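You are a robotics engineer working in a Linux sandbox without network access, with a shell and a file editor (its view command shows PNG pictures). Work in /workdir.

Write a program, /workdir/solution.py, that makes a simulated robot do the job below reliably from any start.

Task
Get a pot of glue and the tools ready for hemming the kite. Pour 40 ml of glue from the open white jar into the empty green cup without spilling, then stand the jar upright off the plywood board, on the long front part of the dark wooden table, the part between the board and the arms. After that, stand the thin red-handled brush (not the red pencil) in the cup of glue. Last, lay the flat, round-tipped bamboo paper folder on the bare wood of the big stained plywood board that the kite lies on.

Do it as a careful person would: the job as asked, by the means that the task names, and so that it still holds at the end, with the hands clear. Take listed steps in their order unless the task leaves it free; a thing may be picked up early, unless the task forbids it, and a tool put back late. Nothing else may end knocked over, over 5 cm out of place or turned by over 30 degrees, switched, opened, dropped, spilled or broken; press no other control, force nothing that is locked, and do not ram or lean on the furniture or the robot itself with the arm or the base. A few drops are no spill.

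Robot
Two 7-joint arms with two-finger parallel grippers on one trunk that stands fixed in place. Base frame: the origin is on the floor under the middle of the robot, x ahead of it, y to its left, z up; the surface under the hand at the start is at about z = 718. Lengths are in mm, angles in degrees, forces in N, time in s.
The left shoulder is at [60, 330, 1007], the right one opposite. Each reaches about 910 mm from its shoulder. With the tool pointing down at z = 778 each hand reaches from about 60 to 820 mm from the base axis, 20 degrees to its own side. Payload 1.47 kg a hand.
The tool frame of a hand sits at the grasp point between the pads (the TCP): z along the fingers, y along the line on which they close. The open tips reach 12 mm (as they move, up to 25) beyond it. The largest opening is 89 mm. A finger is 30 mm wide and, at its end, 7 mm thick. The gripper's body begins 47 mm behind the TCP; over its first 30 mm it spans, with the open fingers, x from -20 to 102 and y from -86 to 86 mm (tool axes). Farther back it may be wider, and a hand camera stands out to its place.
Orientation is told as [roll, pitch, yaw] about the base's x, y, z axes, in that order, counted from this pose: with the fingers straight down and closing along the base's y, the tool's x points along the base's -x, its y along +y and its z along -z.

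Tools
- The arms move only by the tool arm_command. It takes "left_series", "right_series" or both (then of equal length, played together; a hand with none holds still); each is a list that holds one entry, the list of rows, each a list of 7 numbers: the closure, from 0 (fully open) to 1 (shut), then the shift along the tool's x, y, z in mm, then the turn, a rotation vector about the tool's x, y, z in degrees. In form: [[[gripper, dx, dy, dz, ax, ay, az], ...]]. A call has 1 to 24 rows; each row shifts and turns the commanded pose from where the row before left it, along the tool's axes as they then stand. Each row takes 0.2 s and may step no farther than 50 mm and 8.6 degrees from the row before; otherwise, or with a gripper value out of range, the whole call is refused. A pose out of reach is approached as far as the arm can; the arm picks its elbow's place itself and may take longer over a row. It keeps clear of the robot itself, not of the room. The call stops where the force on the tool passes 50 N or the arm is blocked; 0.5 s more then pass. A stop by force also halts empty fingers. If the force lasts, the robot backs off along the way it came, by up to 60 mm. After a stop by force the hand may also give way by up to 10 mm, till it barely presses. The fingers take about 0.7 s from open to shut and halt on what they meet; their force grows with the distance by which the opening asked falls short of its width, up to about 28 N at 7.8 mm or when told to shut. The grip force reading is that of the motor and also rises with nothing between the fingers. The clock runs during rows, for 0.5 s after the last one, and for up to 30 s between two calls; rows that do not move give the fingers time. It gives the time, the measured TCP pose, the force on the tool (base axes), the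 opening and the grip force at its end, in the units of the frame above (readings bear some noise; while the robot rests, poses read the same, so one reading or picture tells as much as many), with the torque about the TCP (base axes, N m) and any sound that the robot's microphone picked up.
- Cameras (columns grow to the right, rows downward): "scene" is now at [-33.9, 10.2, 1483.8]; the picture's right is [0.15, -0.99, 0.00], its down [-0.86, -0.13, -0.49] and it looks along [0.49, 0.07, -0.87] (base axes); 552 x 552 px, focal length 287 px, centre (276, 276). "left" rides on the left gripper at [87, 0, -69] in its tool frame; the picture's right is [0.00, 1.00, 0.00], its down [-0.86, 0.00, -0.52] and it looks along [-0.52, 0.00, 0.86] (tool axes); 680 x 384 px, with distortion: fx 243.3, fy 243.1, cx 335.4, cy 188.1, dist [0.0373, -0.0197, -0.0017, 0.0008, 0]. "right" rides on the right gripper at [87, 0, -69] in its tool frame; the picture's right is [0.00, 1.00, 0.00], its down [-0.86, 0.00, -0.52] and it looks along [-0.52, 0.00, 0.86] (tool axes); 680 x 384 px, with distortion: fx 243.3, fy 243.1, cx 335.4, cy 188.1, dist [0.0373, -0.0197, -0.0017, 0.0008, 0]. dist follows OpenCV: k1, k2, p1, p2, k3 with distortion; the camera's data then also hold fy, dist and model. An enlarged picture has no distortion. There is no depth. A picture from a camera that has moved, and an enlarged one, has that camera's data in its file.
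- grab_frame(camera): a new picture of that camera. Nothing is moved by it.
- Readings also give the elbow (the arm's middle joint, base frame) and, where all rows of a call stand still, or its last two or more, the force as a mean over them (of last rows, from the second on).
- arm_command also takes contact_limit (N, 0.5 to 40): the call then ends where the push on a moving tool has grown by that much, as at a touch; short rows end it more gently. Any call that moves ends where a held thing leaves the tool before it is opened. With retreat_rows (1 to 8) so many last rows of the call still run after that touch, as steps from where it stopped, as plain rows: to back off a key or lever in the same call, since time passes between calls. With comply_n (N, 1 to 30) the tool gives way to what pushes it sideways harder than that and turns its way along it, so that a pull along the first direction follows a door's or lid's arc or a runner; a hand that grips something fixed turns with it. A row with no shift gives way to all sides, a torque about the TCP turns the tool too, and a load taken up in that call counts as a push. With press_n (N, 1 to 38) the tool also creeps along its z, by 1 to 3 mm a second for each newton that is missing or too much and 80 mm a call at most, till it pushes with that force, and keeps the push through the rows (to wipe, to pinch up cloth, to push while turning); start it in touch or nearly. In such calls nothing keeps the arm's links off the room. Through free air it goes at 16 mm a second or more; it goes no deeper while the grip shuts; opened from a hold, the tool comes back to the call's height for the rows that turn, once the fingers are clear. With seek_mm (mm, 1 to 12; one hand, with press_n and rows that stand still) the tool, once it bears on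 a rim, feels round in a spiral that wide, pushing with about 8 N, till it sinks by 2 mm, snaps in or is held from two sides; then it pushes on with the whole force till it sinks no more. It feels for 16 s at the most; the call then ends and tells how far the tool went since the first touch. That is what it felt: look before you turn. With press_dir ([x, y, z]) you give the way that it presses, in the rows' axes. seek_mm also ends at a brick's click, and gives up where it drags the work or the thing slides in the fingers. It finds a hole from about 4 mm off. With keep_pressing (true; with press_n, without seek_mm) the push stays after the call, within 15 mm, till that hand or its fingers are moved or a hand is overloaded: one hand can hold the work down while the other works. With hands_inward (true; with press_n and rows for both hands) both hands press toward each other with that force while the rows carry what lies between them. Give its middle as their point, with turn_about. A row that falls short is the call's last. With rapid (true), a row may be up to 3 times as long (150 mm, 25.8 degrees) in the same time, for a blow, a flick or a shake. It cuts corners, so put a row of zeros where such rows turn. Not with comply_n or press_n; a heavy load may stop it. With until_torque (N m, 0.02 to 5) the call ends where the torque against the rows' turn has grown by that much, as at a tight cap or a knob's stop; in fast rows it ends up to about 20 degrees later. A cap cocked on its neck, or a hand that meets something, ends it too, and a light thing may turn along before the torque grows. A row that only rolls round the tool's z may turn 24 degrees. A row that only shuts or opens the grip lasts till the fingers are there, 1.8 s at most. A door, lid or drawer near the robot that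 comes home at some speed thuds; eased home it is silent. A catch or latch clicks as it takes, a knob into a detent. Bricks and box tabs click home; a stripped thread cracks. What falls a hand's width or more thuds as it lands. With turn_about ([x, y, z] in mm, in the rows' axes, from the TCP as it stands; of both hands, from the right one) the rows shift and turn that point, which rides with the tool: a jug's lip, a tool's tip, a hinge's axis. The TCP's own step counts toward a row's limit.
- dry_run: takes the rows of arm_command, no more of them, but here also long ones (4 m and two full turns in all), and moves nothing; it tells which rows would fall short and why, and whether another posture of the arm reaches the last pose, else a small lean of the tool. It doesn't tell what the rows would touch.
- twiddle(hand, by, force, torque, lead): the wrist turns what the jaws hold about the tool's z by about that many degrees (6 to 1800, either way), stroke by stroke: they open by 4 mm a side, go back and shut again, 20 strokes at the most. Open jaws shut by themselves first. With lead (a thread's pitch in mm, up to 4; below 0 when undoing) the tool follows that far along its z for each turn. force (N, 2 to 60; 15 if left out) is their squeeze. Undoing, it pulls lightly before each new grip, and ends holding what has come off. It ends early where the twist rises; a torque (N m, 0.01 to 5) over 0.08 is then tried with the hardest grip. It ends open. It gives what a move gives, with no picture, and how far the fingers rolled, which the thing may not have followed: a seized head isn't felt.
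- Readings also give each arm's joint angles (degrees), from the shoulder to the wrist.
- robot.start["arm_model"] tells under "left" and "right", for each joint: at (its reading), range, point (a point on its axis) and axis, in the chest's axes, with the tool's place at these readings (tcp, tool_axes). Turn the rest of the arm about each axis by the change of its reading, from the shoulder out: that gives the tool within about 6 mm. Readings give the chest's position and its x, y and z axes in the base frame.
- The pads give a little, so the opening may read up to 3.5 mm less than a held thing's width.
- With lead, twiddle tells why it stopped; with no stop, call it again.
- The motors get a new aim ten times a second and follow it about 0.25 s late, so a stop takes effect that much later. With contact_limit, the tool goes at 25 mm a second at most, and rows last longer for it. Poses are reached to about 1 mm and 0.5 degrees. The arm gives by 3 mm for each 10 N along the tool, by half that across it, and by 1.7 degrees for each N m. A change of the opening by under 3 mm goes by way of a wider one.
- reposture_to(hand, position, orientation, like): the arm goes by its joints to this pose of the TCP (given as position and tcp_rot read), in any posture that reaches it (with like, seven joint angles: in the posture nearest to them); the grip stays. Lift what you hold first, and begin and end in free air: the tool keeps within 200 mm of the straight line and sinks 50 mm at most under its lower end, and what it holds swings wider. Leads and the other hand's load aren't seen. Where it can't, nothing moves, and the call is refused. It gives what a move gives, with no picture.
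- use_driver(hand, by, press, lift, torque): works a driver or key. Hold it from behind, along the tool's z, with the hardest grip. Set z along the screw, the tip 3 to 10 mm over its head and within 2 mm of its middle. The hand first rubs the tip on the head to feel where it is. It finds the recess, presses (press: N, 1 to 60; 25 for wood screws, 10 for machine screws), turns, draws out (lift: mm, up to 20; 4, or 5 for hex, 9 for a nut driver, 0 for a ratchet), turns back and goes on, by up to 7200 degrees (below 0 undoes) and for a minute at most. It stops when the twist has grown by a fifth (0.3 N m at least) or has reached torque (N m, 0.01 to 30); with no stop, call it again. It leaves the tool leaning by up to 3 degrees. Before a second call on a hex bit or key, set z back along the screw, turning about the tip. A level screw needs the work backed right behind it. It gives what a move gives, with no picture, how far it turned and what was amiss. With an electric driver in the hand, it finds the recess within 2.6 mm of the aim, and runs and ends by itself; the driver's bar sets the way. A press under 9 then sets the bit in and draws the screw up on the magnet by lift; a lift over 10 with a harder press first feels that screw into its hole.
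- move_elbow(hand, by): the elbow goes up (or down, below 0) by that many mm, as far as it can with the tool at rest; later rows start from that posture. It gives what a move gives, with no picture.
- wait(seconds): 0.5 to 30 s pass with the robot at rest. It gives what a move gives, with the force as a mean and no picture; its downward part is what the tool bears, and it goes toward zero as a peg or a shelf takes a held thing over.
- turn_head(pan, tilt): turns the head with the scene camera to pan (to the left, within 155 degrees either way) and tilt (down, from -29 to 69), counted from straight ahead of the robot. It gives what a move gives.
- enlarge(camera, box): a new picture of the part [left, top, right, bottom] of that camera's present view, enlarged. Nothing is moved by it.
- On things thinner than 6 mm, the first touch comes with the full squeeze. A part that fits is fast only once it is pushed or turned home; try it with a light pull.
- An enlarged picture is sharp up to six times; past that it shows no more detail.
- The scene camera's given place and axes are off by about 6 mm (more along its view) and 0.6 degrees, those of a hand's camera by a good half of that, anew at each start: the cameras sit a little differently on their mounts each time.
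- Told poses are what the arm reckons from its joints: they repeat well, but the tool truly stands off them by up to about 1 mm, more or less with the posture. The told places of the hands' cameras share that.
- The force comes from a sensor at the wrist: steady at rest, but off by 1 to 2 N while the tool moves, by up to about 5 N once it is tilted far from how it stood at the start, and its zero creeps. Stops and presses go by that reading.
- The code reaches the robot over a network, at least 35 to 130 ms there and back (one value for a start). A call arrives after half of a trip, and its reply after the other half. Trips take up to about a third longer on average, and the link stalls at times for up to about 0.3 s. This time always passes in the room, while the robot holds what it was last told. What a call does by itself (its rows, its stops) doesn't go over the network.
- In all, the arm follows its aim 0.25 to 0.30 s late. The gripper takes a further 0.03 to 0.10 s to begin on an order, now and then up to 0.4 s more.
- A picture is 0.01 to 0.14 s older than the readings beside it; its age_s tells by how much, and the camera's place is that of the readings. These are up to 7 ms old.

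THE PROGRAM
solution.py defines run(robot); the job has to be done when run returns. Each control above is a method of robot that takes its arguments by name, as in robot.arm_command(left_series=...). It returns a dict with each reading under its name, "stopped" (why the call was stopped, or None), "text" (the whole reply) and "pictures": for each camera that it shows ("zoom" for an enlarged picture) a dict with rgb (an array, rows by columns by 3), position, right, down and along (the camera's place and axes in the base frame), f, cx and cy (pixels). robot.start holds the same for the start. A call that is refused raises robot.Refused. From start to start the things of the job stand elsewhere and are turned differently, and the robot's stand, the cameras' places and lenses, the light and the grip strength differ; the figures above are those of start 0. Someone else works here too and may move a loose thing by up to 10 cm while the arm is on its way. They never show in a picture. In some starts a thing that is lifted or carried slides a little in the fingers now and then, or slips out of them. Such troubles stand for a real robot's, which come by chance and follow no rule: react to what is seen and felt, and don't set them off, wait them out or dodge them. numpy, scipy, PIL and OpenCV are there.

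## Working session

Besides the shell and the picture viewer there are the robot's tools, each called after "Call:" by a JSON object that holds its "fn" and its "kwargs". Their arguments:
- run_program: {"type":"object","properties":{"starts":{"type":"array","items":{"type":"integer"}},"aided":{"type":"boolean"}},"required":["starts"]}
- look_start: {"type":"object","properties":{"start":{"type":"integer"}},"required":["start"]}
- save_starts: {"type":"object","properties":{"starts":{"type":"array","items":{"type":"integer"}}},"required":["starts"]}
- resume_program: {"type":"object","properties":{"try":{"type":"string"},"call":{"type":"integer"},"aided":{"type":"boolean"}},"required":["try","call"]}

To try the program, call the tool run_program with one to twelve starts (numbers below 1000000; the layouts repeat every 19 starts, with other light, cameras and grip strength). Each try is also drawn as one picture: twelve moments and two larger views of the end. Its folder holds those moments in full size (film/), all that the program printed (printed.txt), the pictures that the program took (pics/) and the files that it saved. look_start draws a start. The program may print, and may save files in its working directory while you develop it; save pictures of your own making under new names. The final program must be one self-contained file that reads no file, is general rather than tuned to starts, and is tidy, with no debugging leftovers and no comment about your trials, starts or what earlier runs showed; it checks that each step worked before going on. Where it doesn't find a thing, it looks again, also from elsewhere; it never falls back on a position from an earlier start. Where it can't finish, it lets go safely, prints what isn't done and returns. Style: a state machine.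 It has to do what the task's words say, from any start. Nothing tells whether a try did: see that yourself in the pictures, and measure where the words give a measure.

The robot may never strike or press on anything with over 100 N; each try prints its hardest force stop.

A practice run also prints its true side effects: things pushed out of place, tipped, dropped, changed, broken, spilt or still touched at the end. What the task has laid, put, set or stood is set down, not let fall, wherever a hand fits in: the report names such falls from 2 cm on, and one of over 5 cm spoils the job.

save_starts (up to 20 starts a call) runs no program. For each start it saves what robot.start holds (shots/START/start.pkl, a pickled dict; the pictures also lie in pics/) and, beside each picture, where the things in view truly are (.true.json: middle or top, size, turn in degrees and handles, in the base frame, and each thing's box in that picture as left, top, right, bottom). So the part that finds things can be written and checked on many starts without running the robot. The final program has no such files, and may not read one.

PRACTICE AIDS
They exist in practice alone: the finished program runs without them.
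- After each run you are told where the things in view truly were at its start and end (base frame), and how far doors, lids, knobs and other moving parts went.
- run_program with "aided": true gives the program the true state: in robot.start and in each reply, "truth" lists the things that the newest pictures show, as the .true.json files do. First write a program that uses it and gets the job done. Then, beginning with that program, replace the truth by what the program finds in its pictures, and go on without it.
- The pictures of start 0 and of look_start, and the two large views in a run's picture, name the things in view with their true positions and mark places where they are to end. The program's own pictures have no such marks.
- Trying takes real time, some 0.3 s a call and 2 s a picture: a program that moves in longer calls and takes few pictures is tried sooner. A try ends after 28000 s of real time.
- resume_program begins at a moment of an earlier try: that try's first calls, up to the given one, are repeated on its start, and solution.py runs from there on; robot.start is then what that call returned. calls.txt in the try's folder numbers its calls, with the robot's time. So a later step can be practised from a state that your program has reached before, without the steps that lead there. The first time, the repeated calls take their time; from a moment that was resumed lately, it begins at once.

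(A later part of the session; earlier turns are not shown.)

View /workdir/pics/m6.png

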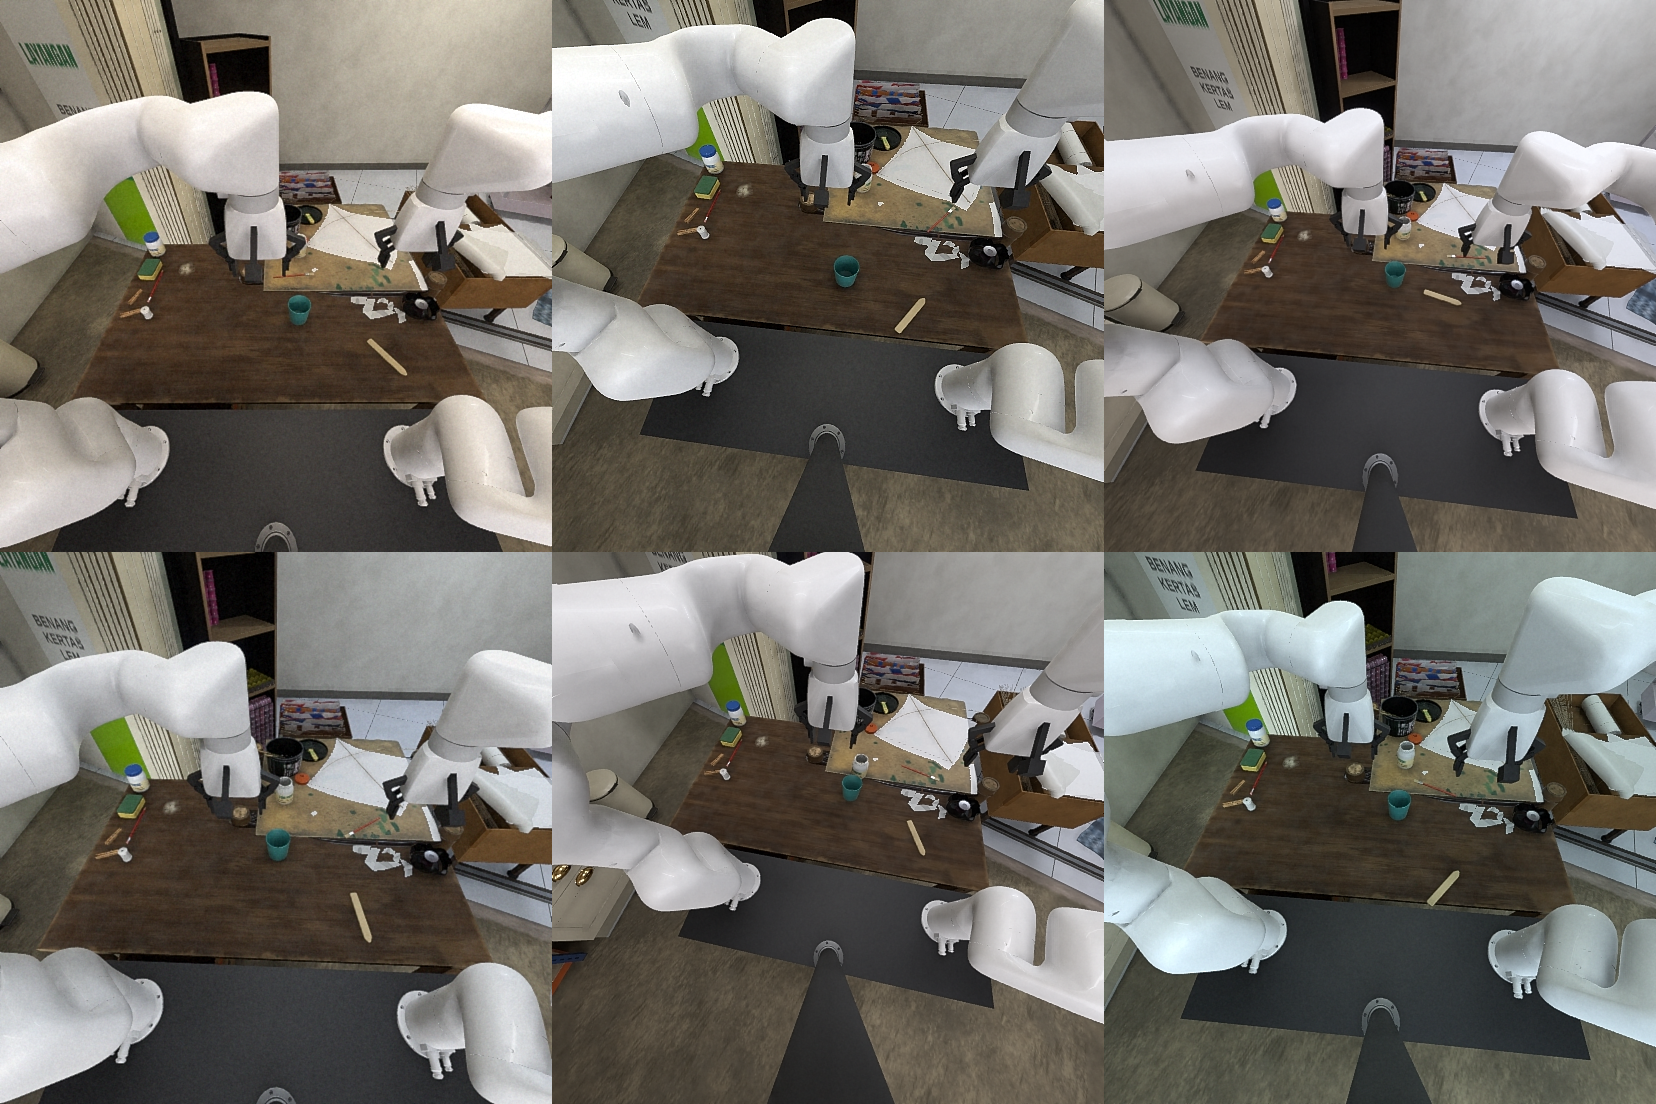

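View /workdir/pics/m12.png

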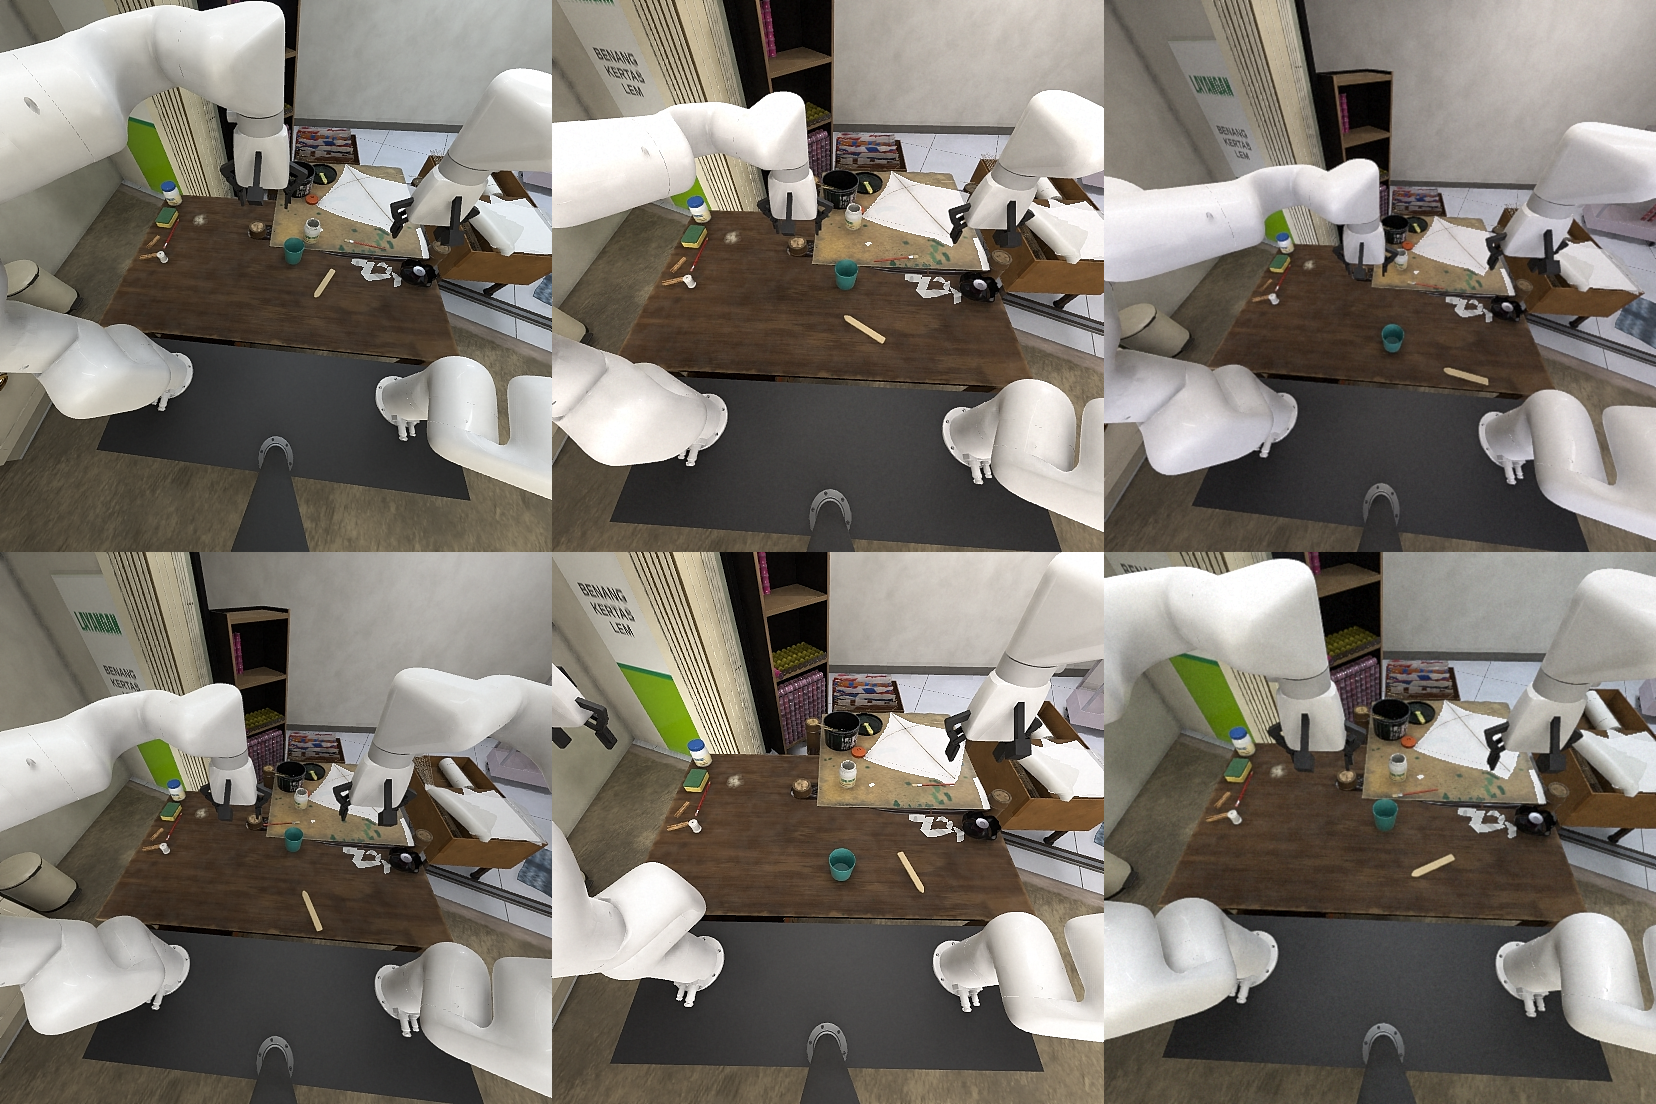

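```bash
mkdir -p /workdir/dev; cd /workdir; cat > dev/base.py <<'EOF'
import math
import numpy as np
import cv2
from scipy.spatial.transform import Rotation as Rot

R_DOWN = np.diag([-1.0, 1.0, -1.0])
UP = np.array([0.0, 0.0, 1.0])

def rpy_to_R(rpy):
    return Rot.from_euler('xyz', rpy, degrees=True).as_matrix() @ R_DOWN

def R_to_rpy(R):
    return Rot.from_matrix(R @ R_DOWN).as_euler('xyz', degrees=True)

def rot(axis, deg):
    axis = np.asarray(axis, float)
    return Rot.from_rotvec(axis / np.linalg.norm(axis) * math.radians(deg)).as_matrix()

def tool_R(heading, dip, cam_up=True):
    h = np.array([math.cos(math.radians(heading)), math.sin(math.radians(heading)), 0])
    z = h * math.cos(math.radians(dip)) - UP * math.sin(math.radians(dip))
    x = h * math.sin(math.radians(dip)) + UP * math.cos(math.radians(dip))
    if not cam_up:
        x = -x
    return np.column_stack([x, np.cross(z, x), z])

class Bot:
    def __init__(s, robot):
        s.r = robot
        s.last = robot.start
        s.grip = {'left': 0.0, 'right': 0.0}
    def pose(s, h):
        return np.array(s.last[h + '_position'], float), rpy_to_R(s.last[h + '_tcp_rot'])
    def rows(s, p0, R0, p1, R1, g, step=40, turn=8.0):
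        rv = Rot.from_matrix(R0.T @ R1).as_rotvec()
        n = max(1, int(math.ceil(max(np.linalg.norm(p1 - p0) / step, math.degrees(np.linalg.norm(rv)) / turn))))
        out = []
        R = R0
        for i in range(n):
            d = R.T @ ((p1 - p0) / n)
            out.append([g, *d.tolist(), *np.degrees(rv / n).tolist()])
            R = R @ Rot.from_rotvec(rv / n).as_matrix()
        return out
    def send(s, h, rows, **kw):
        for i in range(0, len(rows), 24):
            s.last = s.r.arm_command(**{h + '_series': [rows[i:i + 24]]}, **kw)
            if s.last['stopped']:
                print('STOPPED', s.last['stopped'])
                break
        return s.last
    def move(s, h, p, R=None, step=40, turn=8.0, **kw):
        p0, R0 = s.pose(h)
        R = R0 if R is None else R
        p = np.array(p, float)
        s.send(h, s.rows(p0, R0, p, R, s.grip[h], step, turn), **kw)
        p1, R1 = s.pose(h)
        print(h, 'move', p.round(1), 'err', (p1 - p).round(1), round(math.degrees(Rot.from_matrix(R1.T @ R).magnitude()), 2), s.last[h + '_joint angles'], 'F', s.last[h + '_contact_force'], 't', s.last['time'])
        return s.last
    def set_grip(s, h, g):
        s.grip[h] = g
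        s.send(h, [[g, 0, 0, 0, 0, 0, 0]])
        print(h, 'grip', g, s.last[h + '_gripper_width'], s.last[h + '_finger_force'])
EOF
cat > dev/e1.py <<'EOF'
def run(robot):
    b = Bot(robot)
    print(robot.start.get('truth'))
    r = b.move('left', [330, 450, 1100])
    print({k: (v if k != 'pictures' else list(v)) for k, v in r.items() if k != 'truth'})
    b.move('right', [330, -450, 1100])
    r = robot.turn_head(pan=-5, tilt=50)
    print(r['text'], list(r['pictures']))
    r = robot.grab_frame(camera='scene')
    print(r['text'], list(r['pictures']))
    r = robot.enlarge(camera='scene', box=[176, 176, 376, 376])
    print(r['text'], {k: (v if k != 'rgb' else v.shape) for k, v in r['pictures']['zoom'].items()})
    r = robot.enlarge(camera='scene', box=[200, 200, 400, 300])
    print(r['text'], {k: (v if k != 'rgb' else v.shape) for k, v in r['pictures']['zoom'].items()})
    r = robot.wait(seconds=1.0)
    print(r['text'])
    print({k: v for k, v in r.items() if k not in ('truth', 'text')})
    b.last = r
    b.move('right', [400, -200, 1050], tool_R(90, 90))
    b.move('right', [450, -100, 1000], tool_R(10, 60))
    b.move('right', [600, -20, 900], tool_R(20, 45))
    r = robot.grab_frame(camera='right')
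    r = robot.enlarge(camera='right', box=[240, 92, 440, 292])
    print(r['text'], {k: (v if k != 'rgb' else v.shape) for k, v in r['pictures']['zoom'].items()})
    b.move('right', [690, 10, 860], tool_R(20, 50))
    r = robot.grab_frame(camera='right')
    r = robot.enlarge(camera='right', box=[240, 92, 440, 292])
    for i in range(3):
        r = robot.wait(seconds=1.0)
        print(r['right_contact_force'], r['right_torque'])
    print(robot.dry_run(right_series=[[[0, 0, 0, 400, 0, 0, 0]]])['text'])
    b.move('right', [560, 40, 900], tool_R(20, 55))
    r = robot.grab_frame(camera='right')
    r = robot.enlarge(camera='right', box=[240, 92, 440, 292])
    b.move('right', [650, -249, 860], tool_R(0, 70))
    r = robot.grab_frame(camera='right')
    r = robot.enlarge(camera='right', box=[170, 0, 510, 192])
EOF
cat dev/base.py dev/e1.py > solution.py
```

```text
(no output)
```

Call:
{"fn": "run_program", "kwargs": {"starts": [0], "aided": true}}

```text
start 0: the program ran to its end; ended at 26 s after 25 calls; force stops 0; side effects: none; picture: runs/002_start0/film.png
truly, at the start (base frame, mm): glue jar middle [719.0, 20.0, 766.0], turned 116.0 degrees; rinse cup middle [528.0, 60.0, 761.0], turned 35.0 degrees; bench front leaf top [375.0, 98.0, 718.0], turned -90.0 degrees; glue brush middle [677.0, -249.0, 723.0], turned -84.0 degrees; bamboo paper folder middle [488.0, -126.0, 721.0], turned -5.0 degrees; plywood work board top [910.0, -180.0, 720.0], turned -90.0 degrees; paper offcut middle [490.0, -287.0, 720.0], its own corners [[468.0, -248.0, 718.0], [478.0, -300.0, 722.0], [507.0, -330.0, 718.0], [499.0, -226.0, 718.0]], 100% lying open; paper offcut middle [522.0, -253.0, 719.0], its own corners [[500.0, -223.0, 718.0],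 [469.0, -245.0, 718.0], [558.0, -286.0, 718.0], [555.0, -253.0, 718.0]], 100% lying open; paper offcut middle [552.0, -220.0, 719.0], its own corners [[532.0, -207.0, 723.0], [535.0, -244.0, 719.0], [567.0, -255.0, 718.0], [568.0, -195.0, 718.0]], 100% lying open; paper offcut middle [485.0, -358.0, 720.0], its own corners [[449.0, -344.0, 718.0], [460.0, -370.0, 718.0], [494.0, -373.0, 721.0], [518.0, -345.0, 718.0]], 100% lying open
truly, at the end (base frame, mm): glue jar middle [719.0, 20.0, 766.0], turned 116.0 degrees; rinse cup middle [528.0, 60.0, 761.0], turned 35.0 degrees; bench front leaf top [375.0, 98.0, 718.0], turned -90.0 degrees; glue brush middle [677.0, -249.0, 723.0], turned -84.0 degrees; bamboo paper folder middle [488.0, -126.0, 721.0], turned -5.0 degrees; plywood work board top [910.0, -180.0, 720.0], turned -90.0 degrees; paper offcut middle [552.0, -220.0, 719.0], its own corners [[532.0, -207.0, 723.0], [535.0, -244.0, 719.0], [567.0, -255.0, 718.0], [568.0, -195.0, 718.0]], 100% lying open; paper offcut middle [547.0, -314.0, 720.0], its own corners [[542.0, -289.0, 718.0], [533.0, -330.0, 718.0], [558.0, -323.0, 720.0], [559.0, -303.0, 718.0]], 100% lying open; paper offcut middle [522.0, -253.0, 719.0], its own corners [[500.0, -223.0, 718.0], [469.0, -245.0, 718.0], [558.0, -286.0, 718.0], [555.0, -253.0, 718.0]], 100% lying open; paper offcut middle [523.0, -335.0, 720.0], its own corners [[502.0, -327.0, 719.0], [507.0, -337.0, 719.0], [545.0, -349.0, 718.0], [531.0, -328.0, 718.0]], 100% lying open; paper offcut middle [490.0, -287.0, 720.0], its own corners [[468.0, -248.0, 718.0], [478.0, -300.0, 722.0], [507.0, -330.0, 718.0], [499.0, -226.0, 718.0]], 100% lying open; paper scrap middle [713.0, -67.0, 721.0], its own corners [[700.0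, -62.0, 720.0], [715.0, -80.0, 720.0], [724.0, -74.0, 720.0], [712.0, -53.0, 720.0]], 100% lying open; paper offcut middle [485.0, -358.0, 720.0], its own corners [[449.0, -344.0, 718.0], [460.0, -370.0, 718.0], [494.0, -373.0, 721.0], [518.0, -345.0, 718.0]], 100% lying open; line spool middle [505.0, -428.0, 738.0], turned -70.0 degrees; small open bag middle [505.0, -428.0, 734.0]; paper strip middle [683.0, -500.0, 720.0], its own corners [[598.0, -482.0, 720.0], [601.0, -507.0, 720.0], [770.0, -511.0, 720.0], [763.0, -490.0, 720.0]], 100% lying open
er_width: 88.9
right_finger_force: 0.1
right_joint angles: [50.2, -57.3, -39.3, 123.3, -33.4, 104.2, -162.9]
right_elbow: [-58.1, -524.1, 1199.0]
chest position: [0.0, -0.0, 1007.0]
chest axes: [[1.0, 0.0, 0.0], [0.0, 1.0, 0.0], [0.0, 0.0, 1.0]]
head pan, tilt: [-5.0, 50.1]
{'stopped': None, 'time': 7.4, 'left_position': [329.4, 449.9, 1099.9], 'left_tcp_rot': [0.0, 0.0, 0.0], 'left_contact_force': [0.0, 0.2, 0.2], 'left_mean force': [0.02, 0.0, 0.02], 'left_torque': [-0.03, -0.01, -0.01], 'left_gripper_width': 88.9, 'left_finger_force': 0.0, 'left_joint angles': [50.0, -57.1, -39.4, 123.3, -33.3, 104.1, -163.2], 'left_elbow': [-57.9, 522.9, 1199.8], 'right_position': [329.4, -449.9, 1100.2], 'right_tcp_rot': [0.0, -0.1, 0.0], 'right_contact_force': [-0.3, 0.0, 0.0], 'right_mean force': [-0.06, -0.01, -0.1], 'right_torque': [0.0, -0.04, 0.0], 'right_gripper_width': 88.9, 'right_finger_force': 0.1, 'right_joint angles': [50.2, -57.3, -39.3, 123.3, -33.4, 104.2, -162.9], 'right_elbow': [-58.1, -524.1, 1199.0], 'chest position': [0.0, -0.0, 1007.0], 'chest axes': [[1.0, 0.0, 0.0], [0.0, 1.0, 0.0], [0.0, 0.0, 1.0]], 'head pan, tilt': [-5.0, 50.1], 'pictures': {}}
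right move [ 400. -200. 1050.] err [-0.1  0.4 -0.3] 0.35 [39.9, -23.2, -15.5, 125.1, -6.3, 77.6, -62.8] F [0.1, 0.0, -0.1] t 10.6
right move [ 450. -100. 1000.] err [0.3 0.2 0.2] 0.45 [20.6, -22.3, 12.6, 143.9, -12.7, 30.5, 32.6] F [-0.3, 0.3, 0.0] t 13.4
right move [600. -20. 900.] err [ 0.2 -0.9 -0.2] 0.14 [12.4, 19.8, 12.8, 115.8, -93.9, 6.2, 94.1] F [0.0, 0.1, -0.3] t 15.2
1.93 times; it has an f, cx and cy of its own {'position': array([ 612. ,  -16.4, 1012.4]), 'right': array([ 0.3423, -0.9396, -0.0013]), 'down': array([-0.9117, -0.3318, -0.2424]), 'along': array([ 0.2274,  0.0842, -0.9701]), 'f': 470.4, 'cx': 331.3, 'cy': 184.5, 'age_s': 0.034, 'rgb': (385, 680, 3)}
right move [690.  10. 860.] err [ 0.2 -0.1  1.3] 0.33 [8.9, 39.6, 20.1, 95.6, -66.3, 13.9, 61.2] F [-0.4, 0.2, 0.2] t 16.6
[-0.1, 0.2, -0.1] [0.01, -0.06, -0.06]
[0.1, 0.0, -0.1] [0.03, -0.04, -0.03]
[-0.2, 0.0, -0.3] [0.04, -0.09, -0.04]
right hand would fall short: row 1 (row 1: the arm is stretched; short by 199.0 mm and 0.0 degrees; no clear posture reaches the last pose from here)
right move [560.  40. 900.] err [-0.4 -0.1 -1.5] 0.43 [11.3, 20.4, 25.9, 116.0, -59.1, 19.5, 65.4] F [0.0, 0.5, -0.1] t 23.1
right move [ 650. -249.  860.] err [1.1 2.2 0.6] 0.33 [-20.4, 23.5, 29.8, 115.1, -29.8, 26.9, 29.8] F [0.0, 0.3, -0.1] t 26.2
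```

```bash
cd /workdir/runs/002_start0; ls . pics film; cut -c1-400 printed.txt | grep -v '^left_\|^right_\|^chest' | head -40; cat calls.txt | cut -c1-200 | head -30
```

```text
.:
calls.txt
film
film.png
pics
printed.txt
solution.py

film:
00_0s.png
01_6s.png
02_6s.png
03_6s.png
04_6s.png
05_13s.png
06_13s.png
07_20s.png
08_20s.png
09_26s.png
10_26s.png
11_26s.png

pics:
000_left.json
000_left.png
000_right.json
000_right.png
000_scene.json
000_scene.png
005_scene.json
005_scene.png
006_zoom.json
006_zoom.png
007_zoom.json
007_zoom.png
013_right.json
013_right.png
014_zoom.json
014_zoom.png
016_right.json
016_right.png
017_zoom.json
017_zoom.png
024_right.json
024_right.png
025_zoom.json
025_zoom.png
028_right.json
028_right.png
029_zoom.json
029_zoom.png
[{'name': 'glue jar', 'centre': [719.0, 20.0, 766.0], 'size': [68.0, 67.0, 92.0], 'yaw': 116.0, 'tilt': 0, 'foot_top_z': [720.0, 812.0]}, {'name': 'rinse cup', 'centre': [528.0, 60.0, 761.0], 'size': [78.0, 76.0, 85.0], 'yaw': 35.0, 'tilt': 0, 'foot_top_z': [718.0, 803.0]}, {'name': 'bench front leaf', 'top': [375.0, 98.0, 718.0], 'size': [1190.0, 360.0], 'yaw': -90.0}, {'name': 'glue brush', 'cen
left move [ 330.  450. 1100.] err [-0.7  0.4 -0.2] 0.22 [50.0, -57.3, -39.5, 123.3, -33.3, 104.1, -163.2] F [0.0, -0.1, -0.1] t 2.2
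{'stopped': None, 'text': "time: 2.2\nleft_position: [329.3, 450.4, 1099.8]\nleft_tcp_rot: [-0.2, -0.1, 0.0]\nleft_contact_force: [0.0, -0.1, -0.1]\nleft_torque: [0.01, 0.0, -0.01]\nleft_gripper_width: 88.9\nleft_finger_force: 0.1\nleft_joint angles: [50.0, -57.3, -39.5, 123.3, -33.3, 104.1, -163.2]\nleft_elbow: [-59.0, 523.0, 1199.9]\nright_position: [352.8, -171.0, 1106.6]\nright_tcp_rot: [0.1, 
right move [ 330. -450. 1100.] err [-0.7  0.  -0.1] 0.14 [50.2, -57.4, -39.4, 123.3, -33.4, 104.2, -163.1] F [0.4, 0.4, 0.2] t 4.4
time: 5.6
head pan, tilt: [-5.0, 50.1] []
taken ['scene']
2.76 times; it has an f, cx and cy of its own {'position': array([ -21.6,   -7. , 1497.6]), 'right': array([-0.0877, -0.9961,  0.    ]), 'down': array([-0.764 ,  0.0673, -0.6417]), 'along': array([ 0.6392, -0.0563, -0.767 ]), 'f': 792.0, 'cx': 276.0, 'cy': 276.0, 'age_s': 0.02, 'rgb': (552, 552, 3)}
2.76 times; it has an f, cx and cy of its own {'position': array([ -21.6,   -7. , 1497.6]), 'right': array([-0.0878, -0.9961,  0.    ]), 'down': array([-0.764 ,  0.0673, -0.6417]), 'along': array([ 0.6392, -0.0563, -0.767 ]), 'f': 792.0, 'cx': 209.8, 'cy': 347.8, 'age_s': 0.023, 'rgb': (552, 552, 3)}
time: 7.4
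head pan, tilt: [-5.0, 50.1]
{'stopped': None, 'time': 7.4, 'left_position': [329.4, 449.9, 1099.9], 'left_tcp_rot': [0.0, 0.0, 0.0], 'left_contact_force': [0.0, 0.2, 0.2], 'left_mean force': [0.02, 0.0, 0.02], 'left_torque': [-0.03, -0.01, -0.01], 'left_gripper_width': 88.9, 'left_finger_force': 0.0, 'left_joint angles': [50.0, -57.1, -39.4, 123.3, -33.3, 104.1, -163.2], 'left_elbow': [-57.9, 522.9, 1199.8], 'right_position'
right move [ 400. -200. 1050.] err [-0.1  0.4 -0.3] 0.35 [39.9, -23.2, -15.5, 125.1, -6.3, 77.6, -62.8] F [0.1, 0.0, -0.1] t 10.6
right move [ 450. -100. 1000.] err [0.3 0.2 0.2] 0.45 [20.6, -22.3, 12.6, 143.9, -12.7, 30.5, 32.6] F [-0.3, 0.3, 0.0] t 13.4
right move [600. -20. 900.] err [ 0.2 -0.9 -0.2] 0.14 [12.4, 19.8, 12.8, 115.8, -93.9, 6.2, 94.1] F [0.0, 0.1, -0.3] t 15.2
1.93 times; it has an f, cx and cy of its own {'position': array([ 612. ,  -16.4, 1012.4]), 'right': array([ 0.3423, -0.9396, -0.0013]), 'down': array([-0.9117, -0.3318, -0.2424]), 'along': array([ 0.2274,  0.0842, -0.9701]), 'f': 470.4, 'cx': 331.3, 'cy': 184.5, 'age_s': 0.034, 'rgb': (385, 680, 3)}
right move [690.  10. 860.] err [ 0.2 -0.1  1.3] 0.33 [8.9, 39.6, 20.1, 95.6, -66.3, 13.9, 61.2] F [-0.4, 0.2, 0.2] t 16.6
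[-0.1, 0.2, -0.1] [0.01, -0.06, -0.06]
[0.1, 0.0, -0.1] [0.03, -0.04, -0.03]
[-0.2, 0.0, -0.3] [0.04, -0.09, -0.04]
right hand would fall short: row 1 (row 1: the arm is stretched; short by 199.0 mm and 0.0 degrees; no clear posture reaches the last pose from here)
right move [560.  40. 900.] err [-0.4 -0.1 -1.5] 0.43 [11.3, 20.4, 25.9, 116.0, -59.1, 19.5, 65.4] F [0.0, 0.5, -0.1] t 23.1
right move [ 650. -249.  860.] err [1.1 2.2 0.6] 0.33 [-20.4, 23.5, 29.8, 115.1, -29.8, 26.9, 29.8] F [0.0, 0.3, -0.1] t 26.2
1 2.2 s arm_command
2 4.4 s arm_command
3 5.6 s turn_head
4 5.7 s grab_frame
5 5.8 s enlarge
6 5.8 s enlarge
7 7.4 s wait
8 10.6 s arm_command
9 13.4 s arm_command
10 15.2 s arm_command
11 15.3 s grab_frame
12 15.3 s enlarge
13 16.6 s arm_command
14 16.6 s grab_frame
15 16.7 s enlarge
16 18.3 s wait
17 19.9 s wait
18 21.4 s wait
19 21.5 s dry_run
20 23.1 s arm_command
21 23.1 s grab_frame
22 23.2 s enlarge
23 26.2 s arm_command
24 26.2 s grab_frame
25 26.3 s enlarge
```

View /workdir/runs/002_start0/film.png

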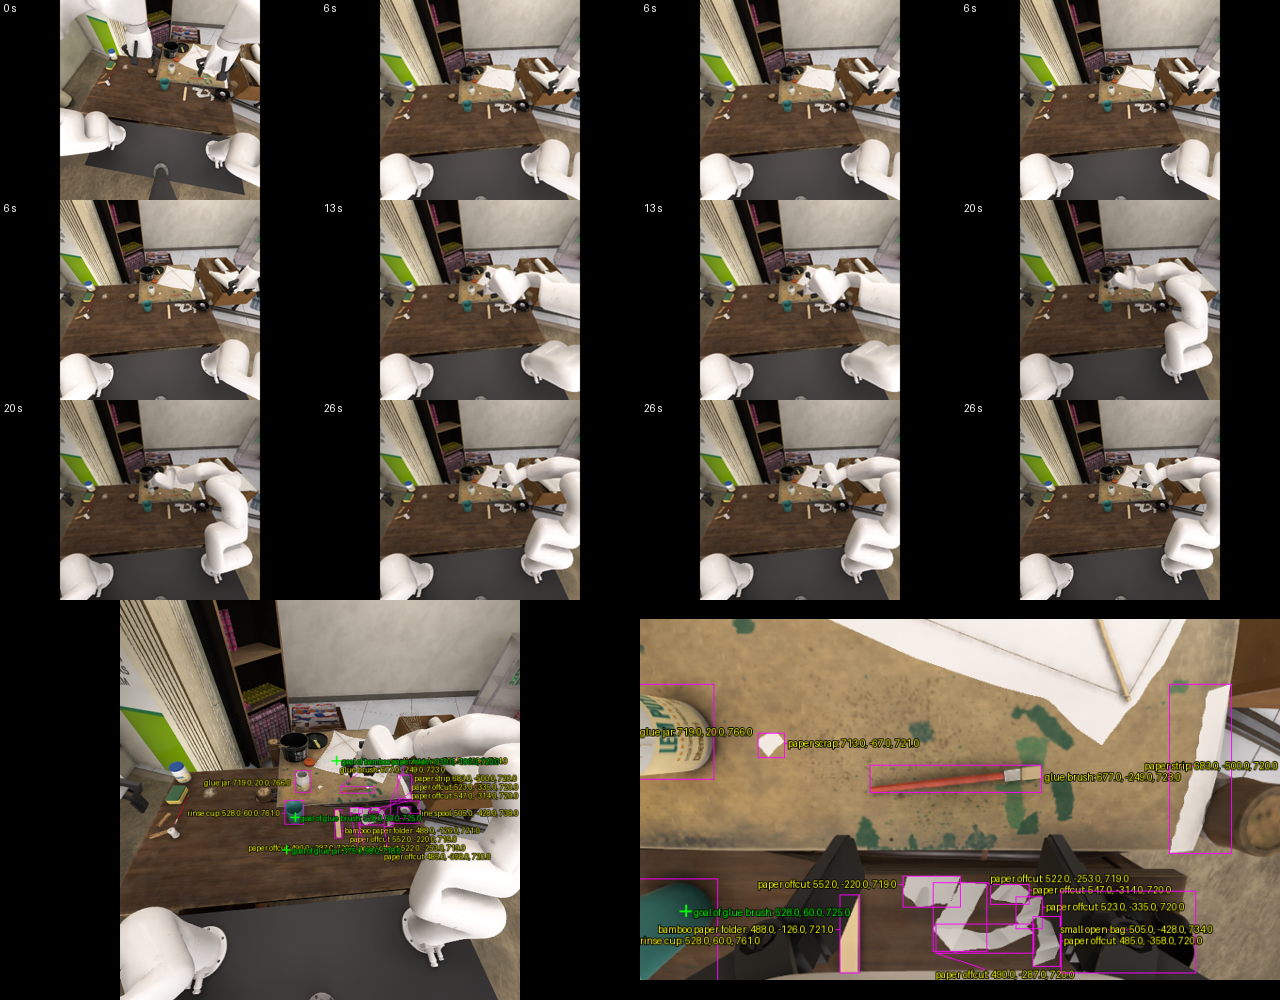

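```bash
cd /workdir; cat > dev/mont.py <<'EOF'
import sys
from PIL import Image, ImageDraw
import os
def mont(out, cols, files, scale=1.0):
    ims=[Image.open(f).convert('RGB') for f in files]
    ims=[im.resize((int(im.width*scale),int(im.height*scale)),Image.LANCZOS) for im in ims]
    w=max(i.width for i in ims); h=max(i.height for i in ims)
    rows=(len(ims)+cols-1)//cols
    W=Image.new('RGB',(w*cols,h*rows))
    d=ImageDraw.Draw(W)
    for j,im in enumerate(ims):
        W.paste(im,((j%cols)*w,(j//cols)*h)); d.text(((j%cols)*w+3,(j//cols)*h+3),os.path.basename(files[j]),fill=(255,0,255))
    W.save(out)
if __name__=='__main__':
    mont(sys.argv[1], int(sys.argv[2]), sys.argv[4:], float(sys.argv[3]))
EOF
P=runs/002_start0/pics; python3 dev/mont.py pics/a.png 2 1 $P/013_right.png $P/014_zoom.png $P/016_right.png $P/017_zoom.png $P/024_right.png $P/025_zoom.png; python3 dev/mont.py pics/b.png 2 1.4 $P/006_zoom.png $P/007_zoom.png
```

```text
(no output)
```

View /workdir/pics/a.png

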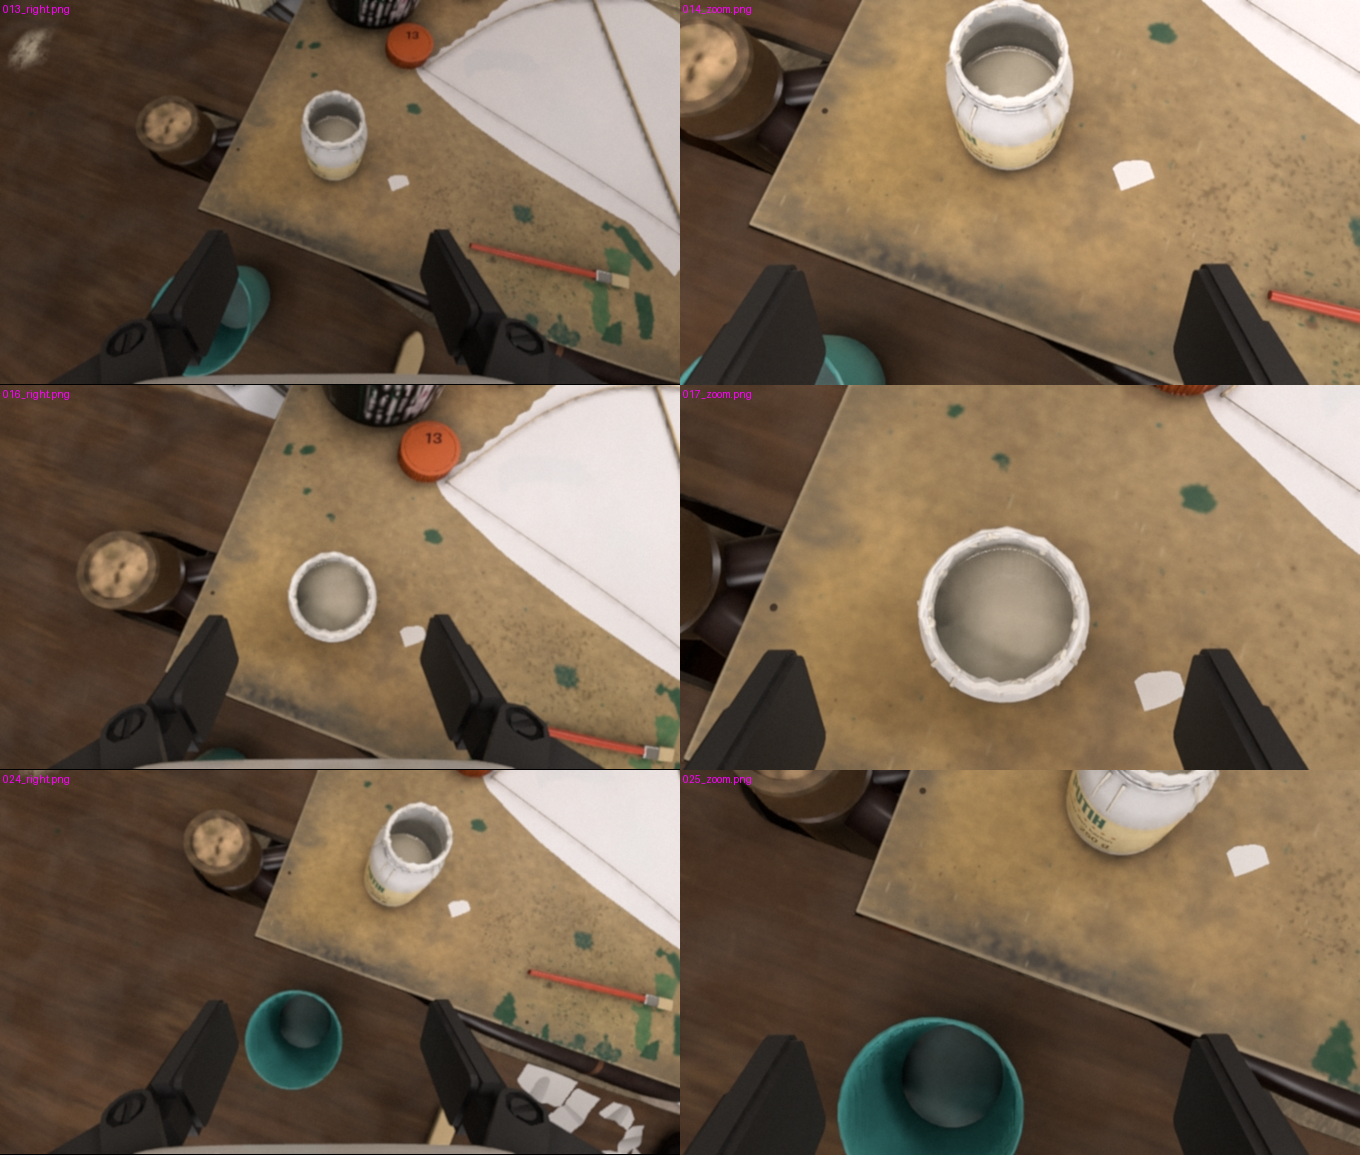

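View /workdir/pics/b.png

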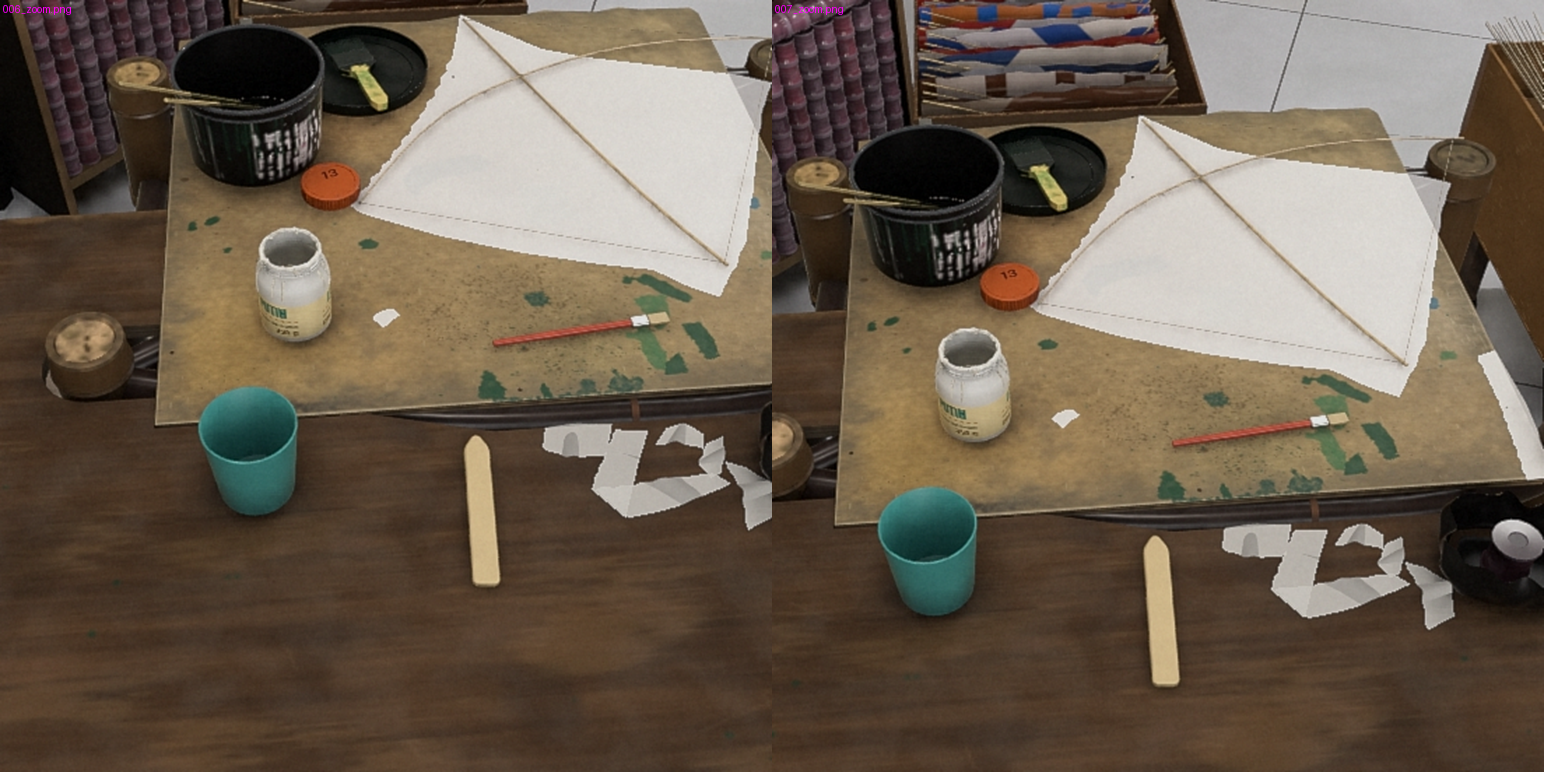

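```bash
cd /workdir; cat > dev/kin.py <<'EOF'
import pickle, json, sys
sys.path.insert(0,'/workdir/dev')
from base import *
class Kin:
    def __init__(s, start, hand):
        m = start['arm_model'][hand]
        c = np.array(start['chest position']); 
        s.q0 = np.radians(m['at']); s.ax = np.array(m['axis']); s.ax/=np.linalg.norm(s.ax,axis=1)[:,None]
        s.pt = np.array(m['point']) + c
        s.p0 = np.array(m['tcp']) + c; s.R0 = np.array(m['tool_axes']).T
        s.lim = np.radians(m['range'])
    def fk(s, q):
        R = np.eye(3); t = np.zeros(3); A=[]; P=[]
        for i in range(7):
            a = R @ s.ax[i]; p = R @ s.pt[i] + t
            A.append(a); P.append(p)
            Q = Rot.from_rotvec(a * (q[i]-s.q0[i])).as_matrix()
            R = Q @ R; t = Q @ (t - p) + p
        return R @ s.p0 + t, R @ s.R0, np.array(A), np.array(P)
    def ik(s, p, R, q, it=60):
        q = np.array(q, float)
        for k in range(it):
            pc, Rc, A, P = s.fk(q)
            e = np.r_[(p-pc)/300, Rot.from_matrix(R @ Rc.T).as_rotvec()]
            if np.linalg.norm(e) < 1e-3: break
            J = np.vstack([np.cross(A, pc-P).T/300, A.T])
            dq = J.T @ np.linalg.solve(J@J.T + 1e-3*np.eye(6), e)
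            dq *= min(1, 0.3/np.abs(dq).max())
            q = np.clip(q+dq, s.lim[:,0]+0.03, s.lim[:,1]-0.03)
        return q, np.linalg.norm(e)
def truth(i):
    th={}
    for c in ['scene','left','right']:
        for t in json.load(open(f'/workdir/shots/{i}/pics/000_{c}.true.json'))['things']:
            th.setdefault(t['name'],t)
    return th
if __name__=='__main__':
    st = pickle.load(open('/workdir/shots/0/start.pkl','rb'))
    K = Kin(st,'right')
    q0 = np.radians([20.6, -22.3, 12.6, 143.9, -12.7, 30.5, 32.6])
    print(K.fk(q0)[0])
    for jar in [(817,-104),(808,20),(870,60),(614,0),(719,20)]:
        for dip in (25,35,45,55,65):
            out=[]
            for hd in (-20,0,20,40,60,80):
                q,e = K.ik(np.array([*jar,768.]), tool_R(hd,dip), q0, 150)
                out.append('%s'%(np.degrees(q[[3,4,5]]).round().astype(int),) if e<2e-3 else '   --   ')
            print(jar,dip,*out)
EOF
python3 dev/kin.py
```

```text
[ 450.32257823  -99.58942246 1000.37685212]
(817, -104) 25 [  68 -112   48] [  73 -138   30] [  67 -170   14] [ 45 -88 -30] [ 64 -57  28]    --   
(817, -104) 35 [ 66 -93  38] [  68 -109   15] [ 70 -50 -27] [ 72 -61   0] [ 65 -31  24]    --   
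(817, -104) 45 [ 63 -71  35] [ 70 -68  12] [ 73 -50  -1] [ 73 -28   7] [62 -2 27]    --   
(817, -104) 55 [ 57 -50  38] [ 66 -44  22] [ 70 -29  15] [ 67 -12  20] [53  6 37]    --   
(817, -104) 65 [ 42 -34  49] [ 55 -27  37] [ 58 -17  33] [53 -5 37] [34  4 53]    --   
(808, 20) 25 [  39 -100   54] [  58 -119   33] [  54 -148   14] [ 42 -83 -17] [ 54 -58  21]    --   
(808, 20) 35 [ 35 -82  50] [ 55 -91  25] [ 52 -88  -2] [ 57 -67   1] [ 54 -40  21]    --   
(808, 20) 45    --    [ 52 -65  27] [ 58 -54  10] [ 59 -39  11] [ 48 -20  27]    --   
(808, 20) 55    --    [ 41 -45  37] [ 50 -36  25] [ 49 -23  26] [23 -3 46]    --   
(808, 20) 65    --       --       --       --       --       --   
(870, 60) 25    --       --       --       --       --       --   
(870, 60) 35    --       --       --       --       --       --   
(870, 60) 45    --       --       --       --       --       --   
(870, 60) 55    --       --       --       --       --       --   
(870, 60) 65    --       --       --       --       --       --   
(614, 0) 25 [ 102 -113   76] [ 113 -134   62] [ 116 -160   48] [119 -11 -53] [104 -57 -51] [ 68 -71 -75]
(614, 0) 35 [ 101 -103   64] [ 110 -122   47] [ 110 -147   31] [115 -31 -51] [105 -65 -35] [ 69 -99 -56]
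(614, 0) 45 [ 99 -90  52] [ 106 -104   33] [ 104 -128   14] [113 -45 -32] [113 -38  -9] [101  75  35]
(614, 0) 55 [ 98 -74  44] [104 -80  24] [105 -78   2] [112 -42  -7] [112 -10   2] [101  46  26]
(614, 0) 65 [ 95 -55  40] [102 -54  26] [106 -43  14] [108 -22  10] [106   2  15] [99 23 28]
(719, 20) 25 [  75 -109   64] [  87 -130   47] [  88 -158   31] [ 84 -28 -51] [  54 -102  -34] [ 73 -55  36]
(719, 20) 35 [ 74 -95  55] [  83 -111   34] [  81 -137   15] [ 85 -47 -34] [ 85 -55   3] [76 11 26]
(719, 20) 45 [ 72 -79  48] [ 81 -86  25] [ 80 -85  -2] [ 86 -54  -7] [ 85 -30   8] [73 22 31]
(719, 20) 55 [ 68 -61  46] [ 78 -60  27] [ 83 -50  12] [ 85 -31   9] [ 81 -12  18] [69 14 36]
(719, 20) 65 [ 62 -45  49] [ 71 -42  35] [ 76 -32  26] [ 77 -19  25] [72 -6 31] [61  6 44]
```

```bash
cd /workdir; cat >> dev/base.py <<'EOF'

CAM_P = np.array([87.0, 0.0, -69.0])
CAM_R = np.array([[0, 1, 0], [-0.8555, 0, -0.5178], [-0.5178, 0, 0.8555]]).T

def pose_for_view(eye, target, top):
    along = np.array(target, float) - eye
    along /= np.linalg.norm(along)
    down = -np.array(top, float)
    down -= along * (down @ along)
    down /= np.linalg.norm(down)
    C = np.column_stack([np.cross(down, along), down, along])
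    R = Rot.from_matrix(C @ CAM_R.T).as_matrix()
    return np.array(eye, float) - R @ CAM_P, R

def project(pic, P):
    d = np.asarray(P, float) - pic['position']
    z = d @ pic['along']
    return np.stack([pic['cx'] + pic['f'] * (d @ pic['right']) / z, pic['cy'] + pic['f'] * (d @ pic['down']) / z], -1)

def zoom_on(robot, cam, p, R, P, size):
    C = R @ CAM_R
    d = C.T @ (np.array(P, float) - (p + R @ CAM_P))
    u, v = 335.4 + 243.3 * d[0] / d[2], 188.1 + 243.3 * d[1] / d[2]
    h = 243.3 * size / 2 / d[2]
    box = [max(0, u - h), max(0, v - h), min(680, u + h), min(384, v + h)]
    return robot.enlarge(camera=cam, box=[int(round(x)) for x in box])
EOF
cat > dev/e2.py <<'EOF'
def run(robot):
    b = Bot(robot)
    T = {t['name']: t for t in robot.start['truth']}
    jar = np.array(T['glue jar']['centre']); cup = np.array(T['rinse cup']['centre'])
    b.move('left', [330, 450, 1100])
    b.move('right', [400, -200, 1050], tool_R(90, 90))
    b.move('right', [450, -100, 1000], tool_R(0, 90))
    b.move('left', [400, 400, 1100], tool_R(-90, 90))
    p, R = pose_for_view(np.array([450, 350, 1100.]), [450, -100, 1100], UP)
    b.move('left', p, R)
    zoom_on(robot, 'left', *b.pose('left'), [450, -100, 1110], 330)
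    b.move('right', [450, -100, 1000], tool_R(90, 90))
    zoom_on(robot, 'left', *b.pose('left'), [450, -100, 1110], 330)
    b.set_grip('right', 0.27)
    zoom_on(robot, 'left', *b.pose('left'), [450, -100, 1030], 180)
    b.set_grip('right', 1.0)
    zoom_on(robot, 'left', *b.pose('left'), [450, -100, 1030], 180)
    b.move('right', [450, -100, 1000], tool_R(0, 90))
    zoom_on(robot, 'left', *b.pose('left'), [450, -100, 1030], 180)
    b.set_grip('right', 0.0)
    p, R = pose_for_view(np.array([520, 330, 900.]), [560, 60, 761], UP)
    b.move('left', p, R)
    zoom_on(robot, 'left', *b.pose('left'), cup, 130)
    zoom_on(robot, 'left', *b.pose('left'), jar, 130)
    p, R = pose_for_view(np.array([500, 200, 1000.]), [560, 60, 761], UP)
    b.move('left', p, R)
    zoom_on(robot, 'left', *b.pose('left'), cup, 130)
    zoom_on(robot, 'left', *b.pose('left'), jar, 130)
    eye = cup + np.array([30, 190, 380])
    p, R = pose_for_view(eye, cup, UP)
    b.move('left', p, R)
    zoom_on(robot, 'left', *b.pose('left'), cup, 130)
    hd, dip = 25, 40
    R = tool_R(hd, dip)
    H = np.array([math.cos(math.radians(hd)), math.sin(math.radians(hd)), 0])
    g = np.array([jar[0], jar[1], 768.]) - 4 * H
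    b.move('right', g - 110 * R[:, 2] + 30 * UP, R)
    robot.grab_frame(camera='right')
    b.move('right', g - 70 * R[:, 2], R)
    b.move('right', g, R, step=15, contact_limit=3)
    robot.grab_frame(camera='right')
    zoom_on(robot, 'left', *b.pose('left'), jar, 200)
    r = robot.wait(seconds=10); print(r['right_mean force'], r['right_torque'])
    b.set_grip('right', 1.0)
    robot.grab_frame(camera='right')
    b.move('right', g + 30 * UP, R, step=10)
    r = robot.wait(seconds=10); print(r['right_mean force'], r['right_torque'])
    b.move('right', g + 130 * UP, R, step=20)
    r = robot.grab_frame(camera='right')
    print([t for t in r['truth'] if 'jar' in t['name']])
EOF
cat dev/base.py dev/e2.py > solution.py
```

```text
(no output)
```

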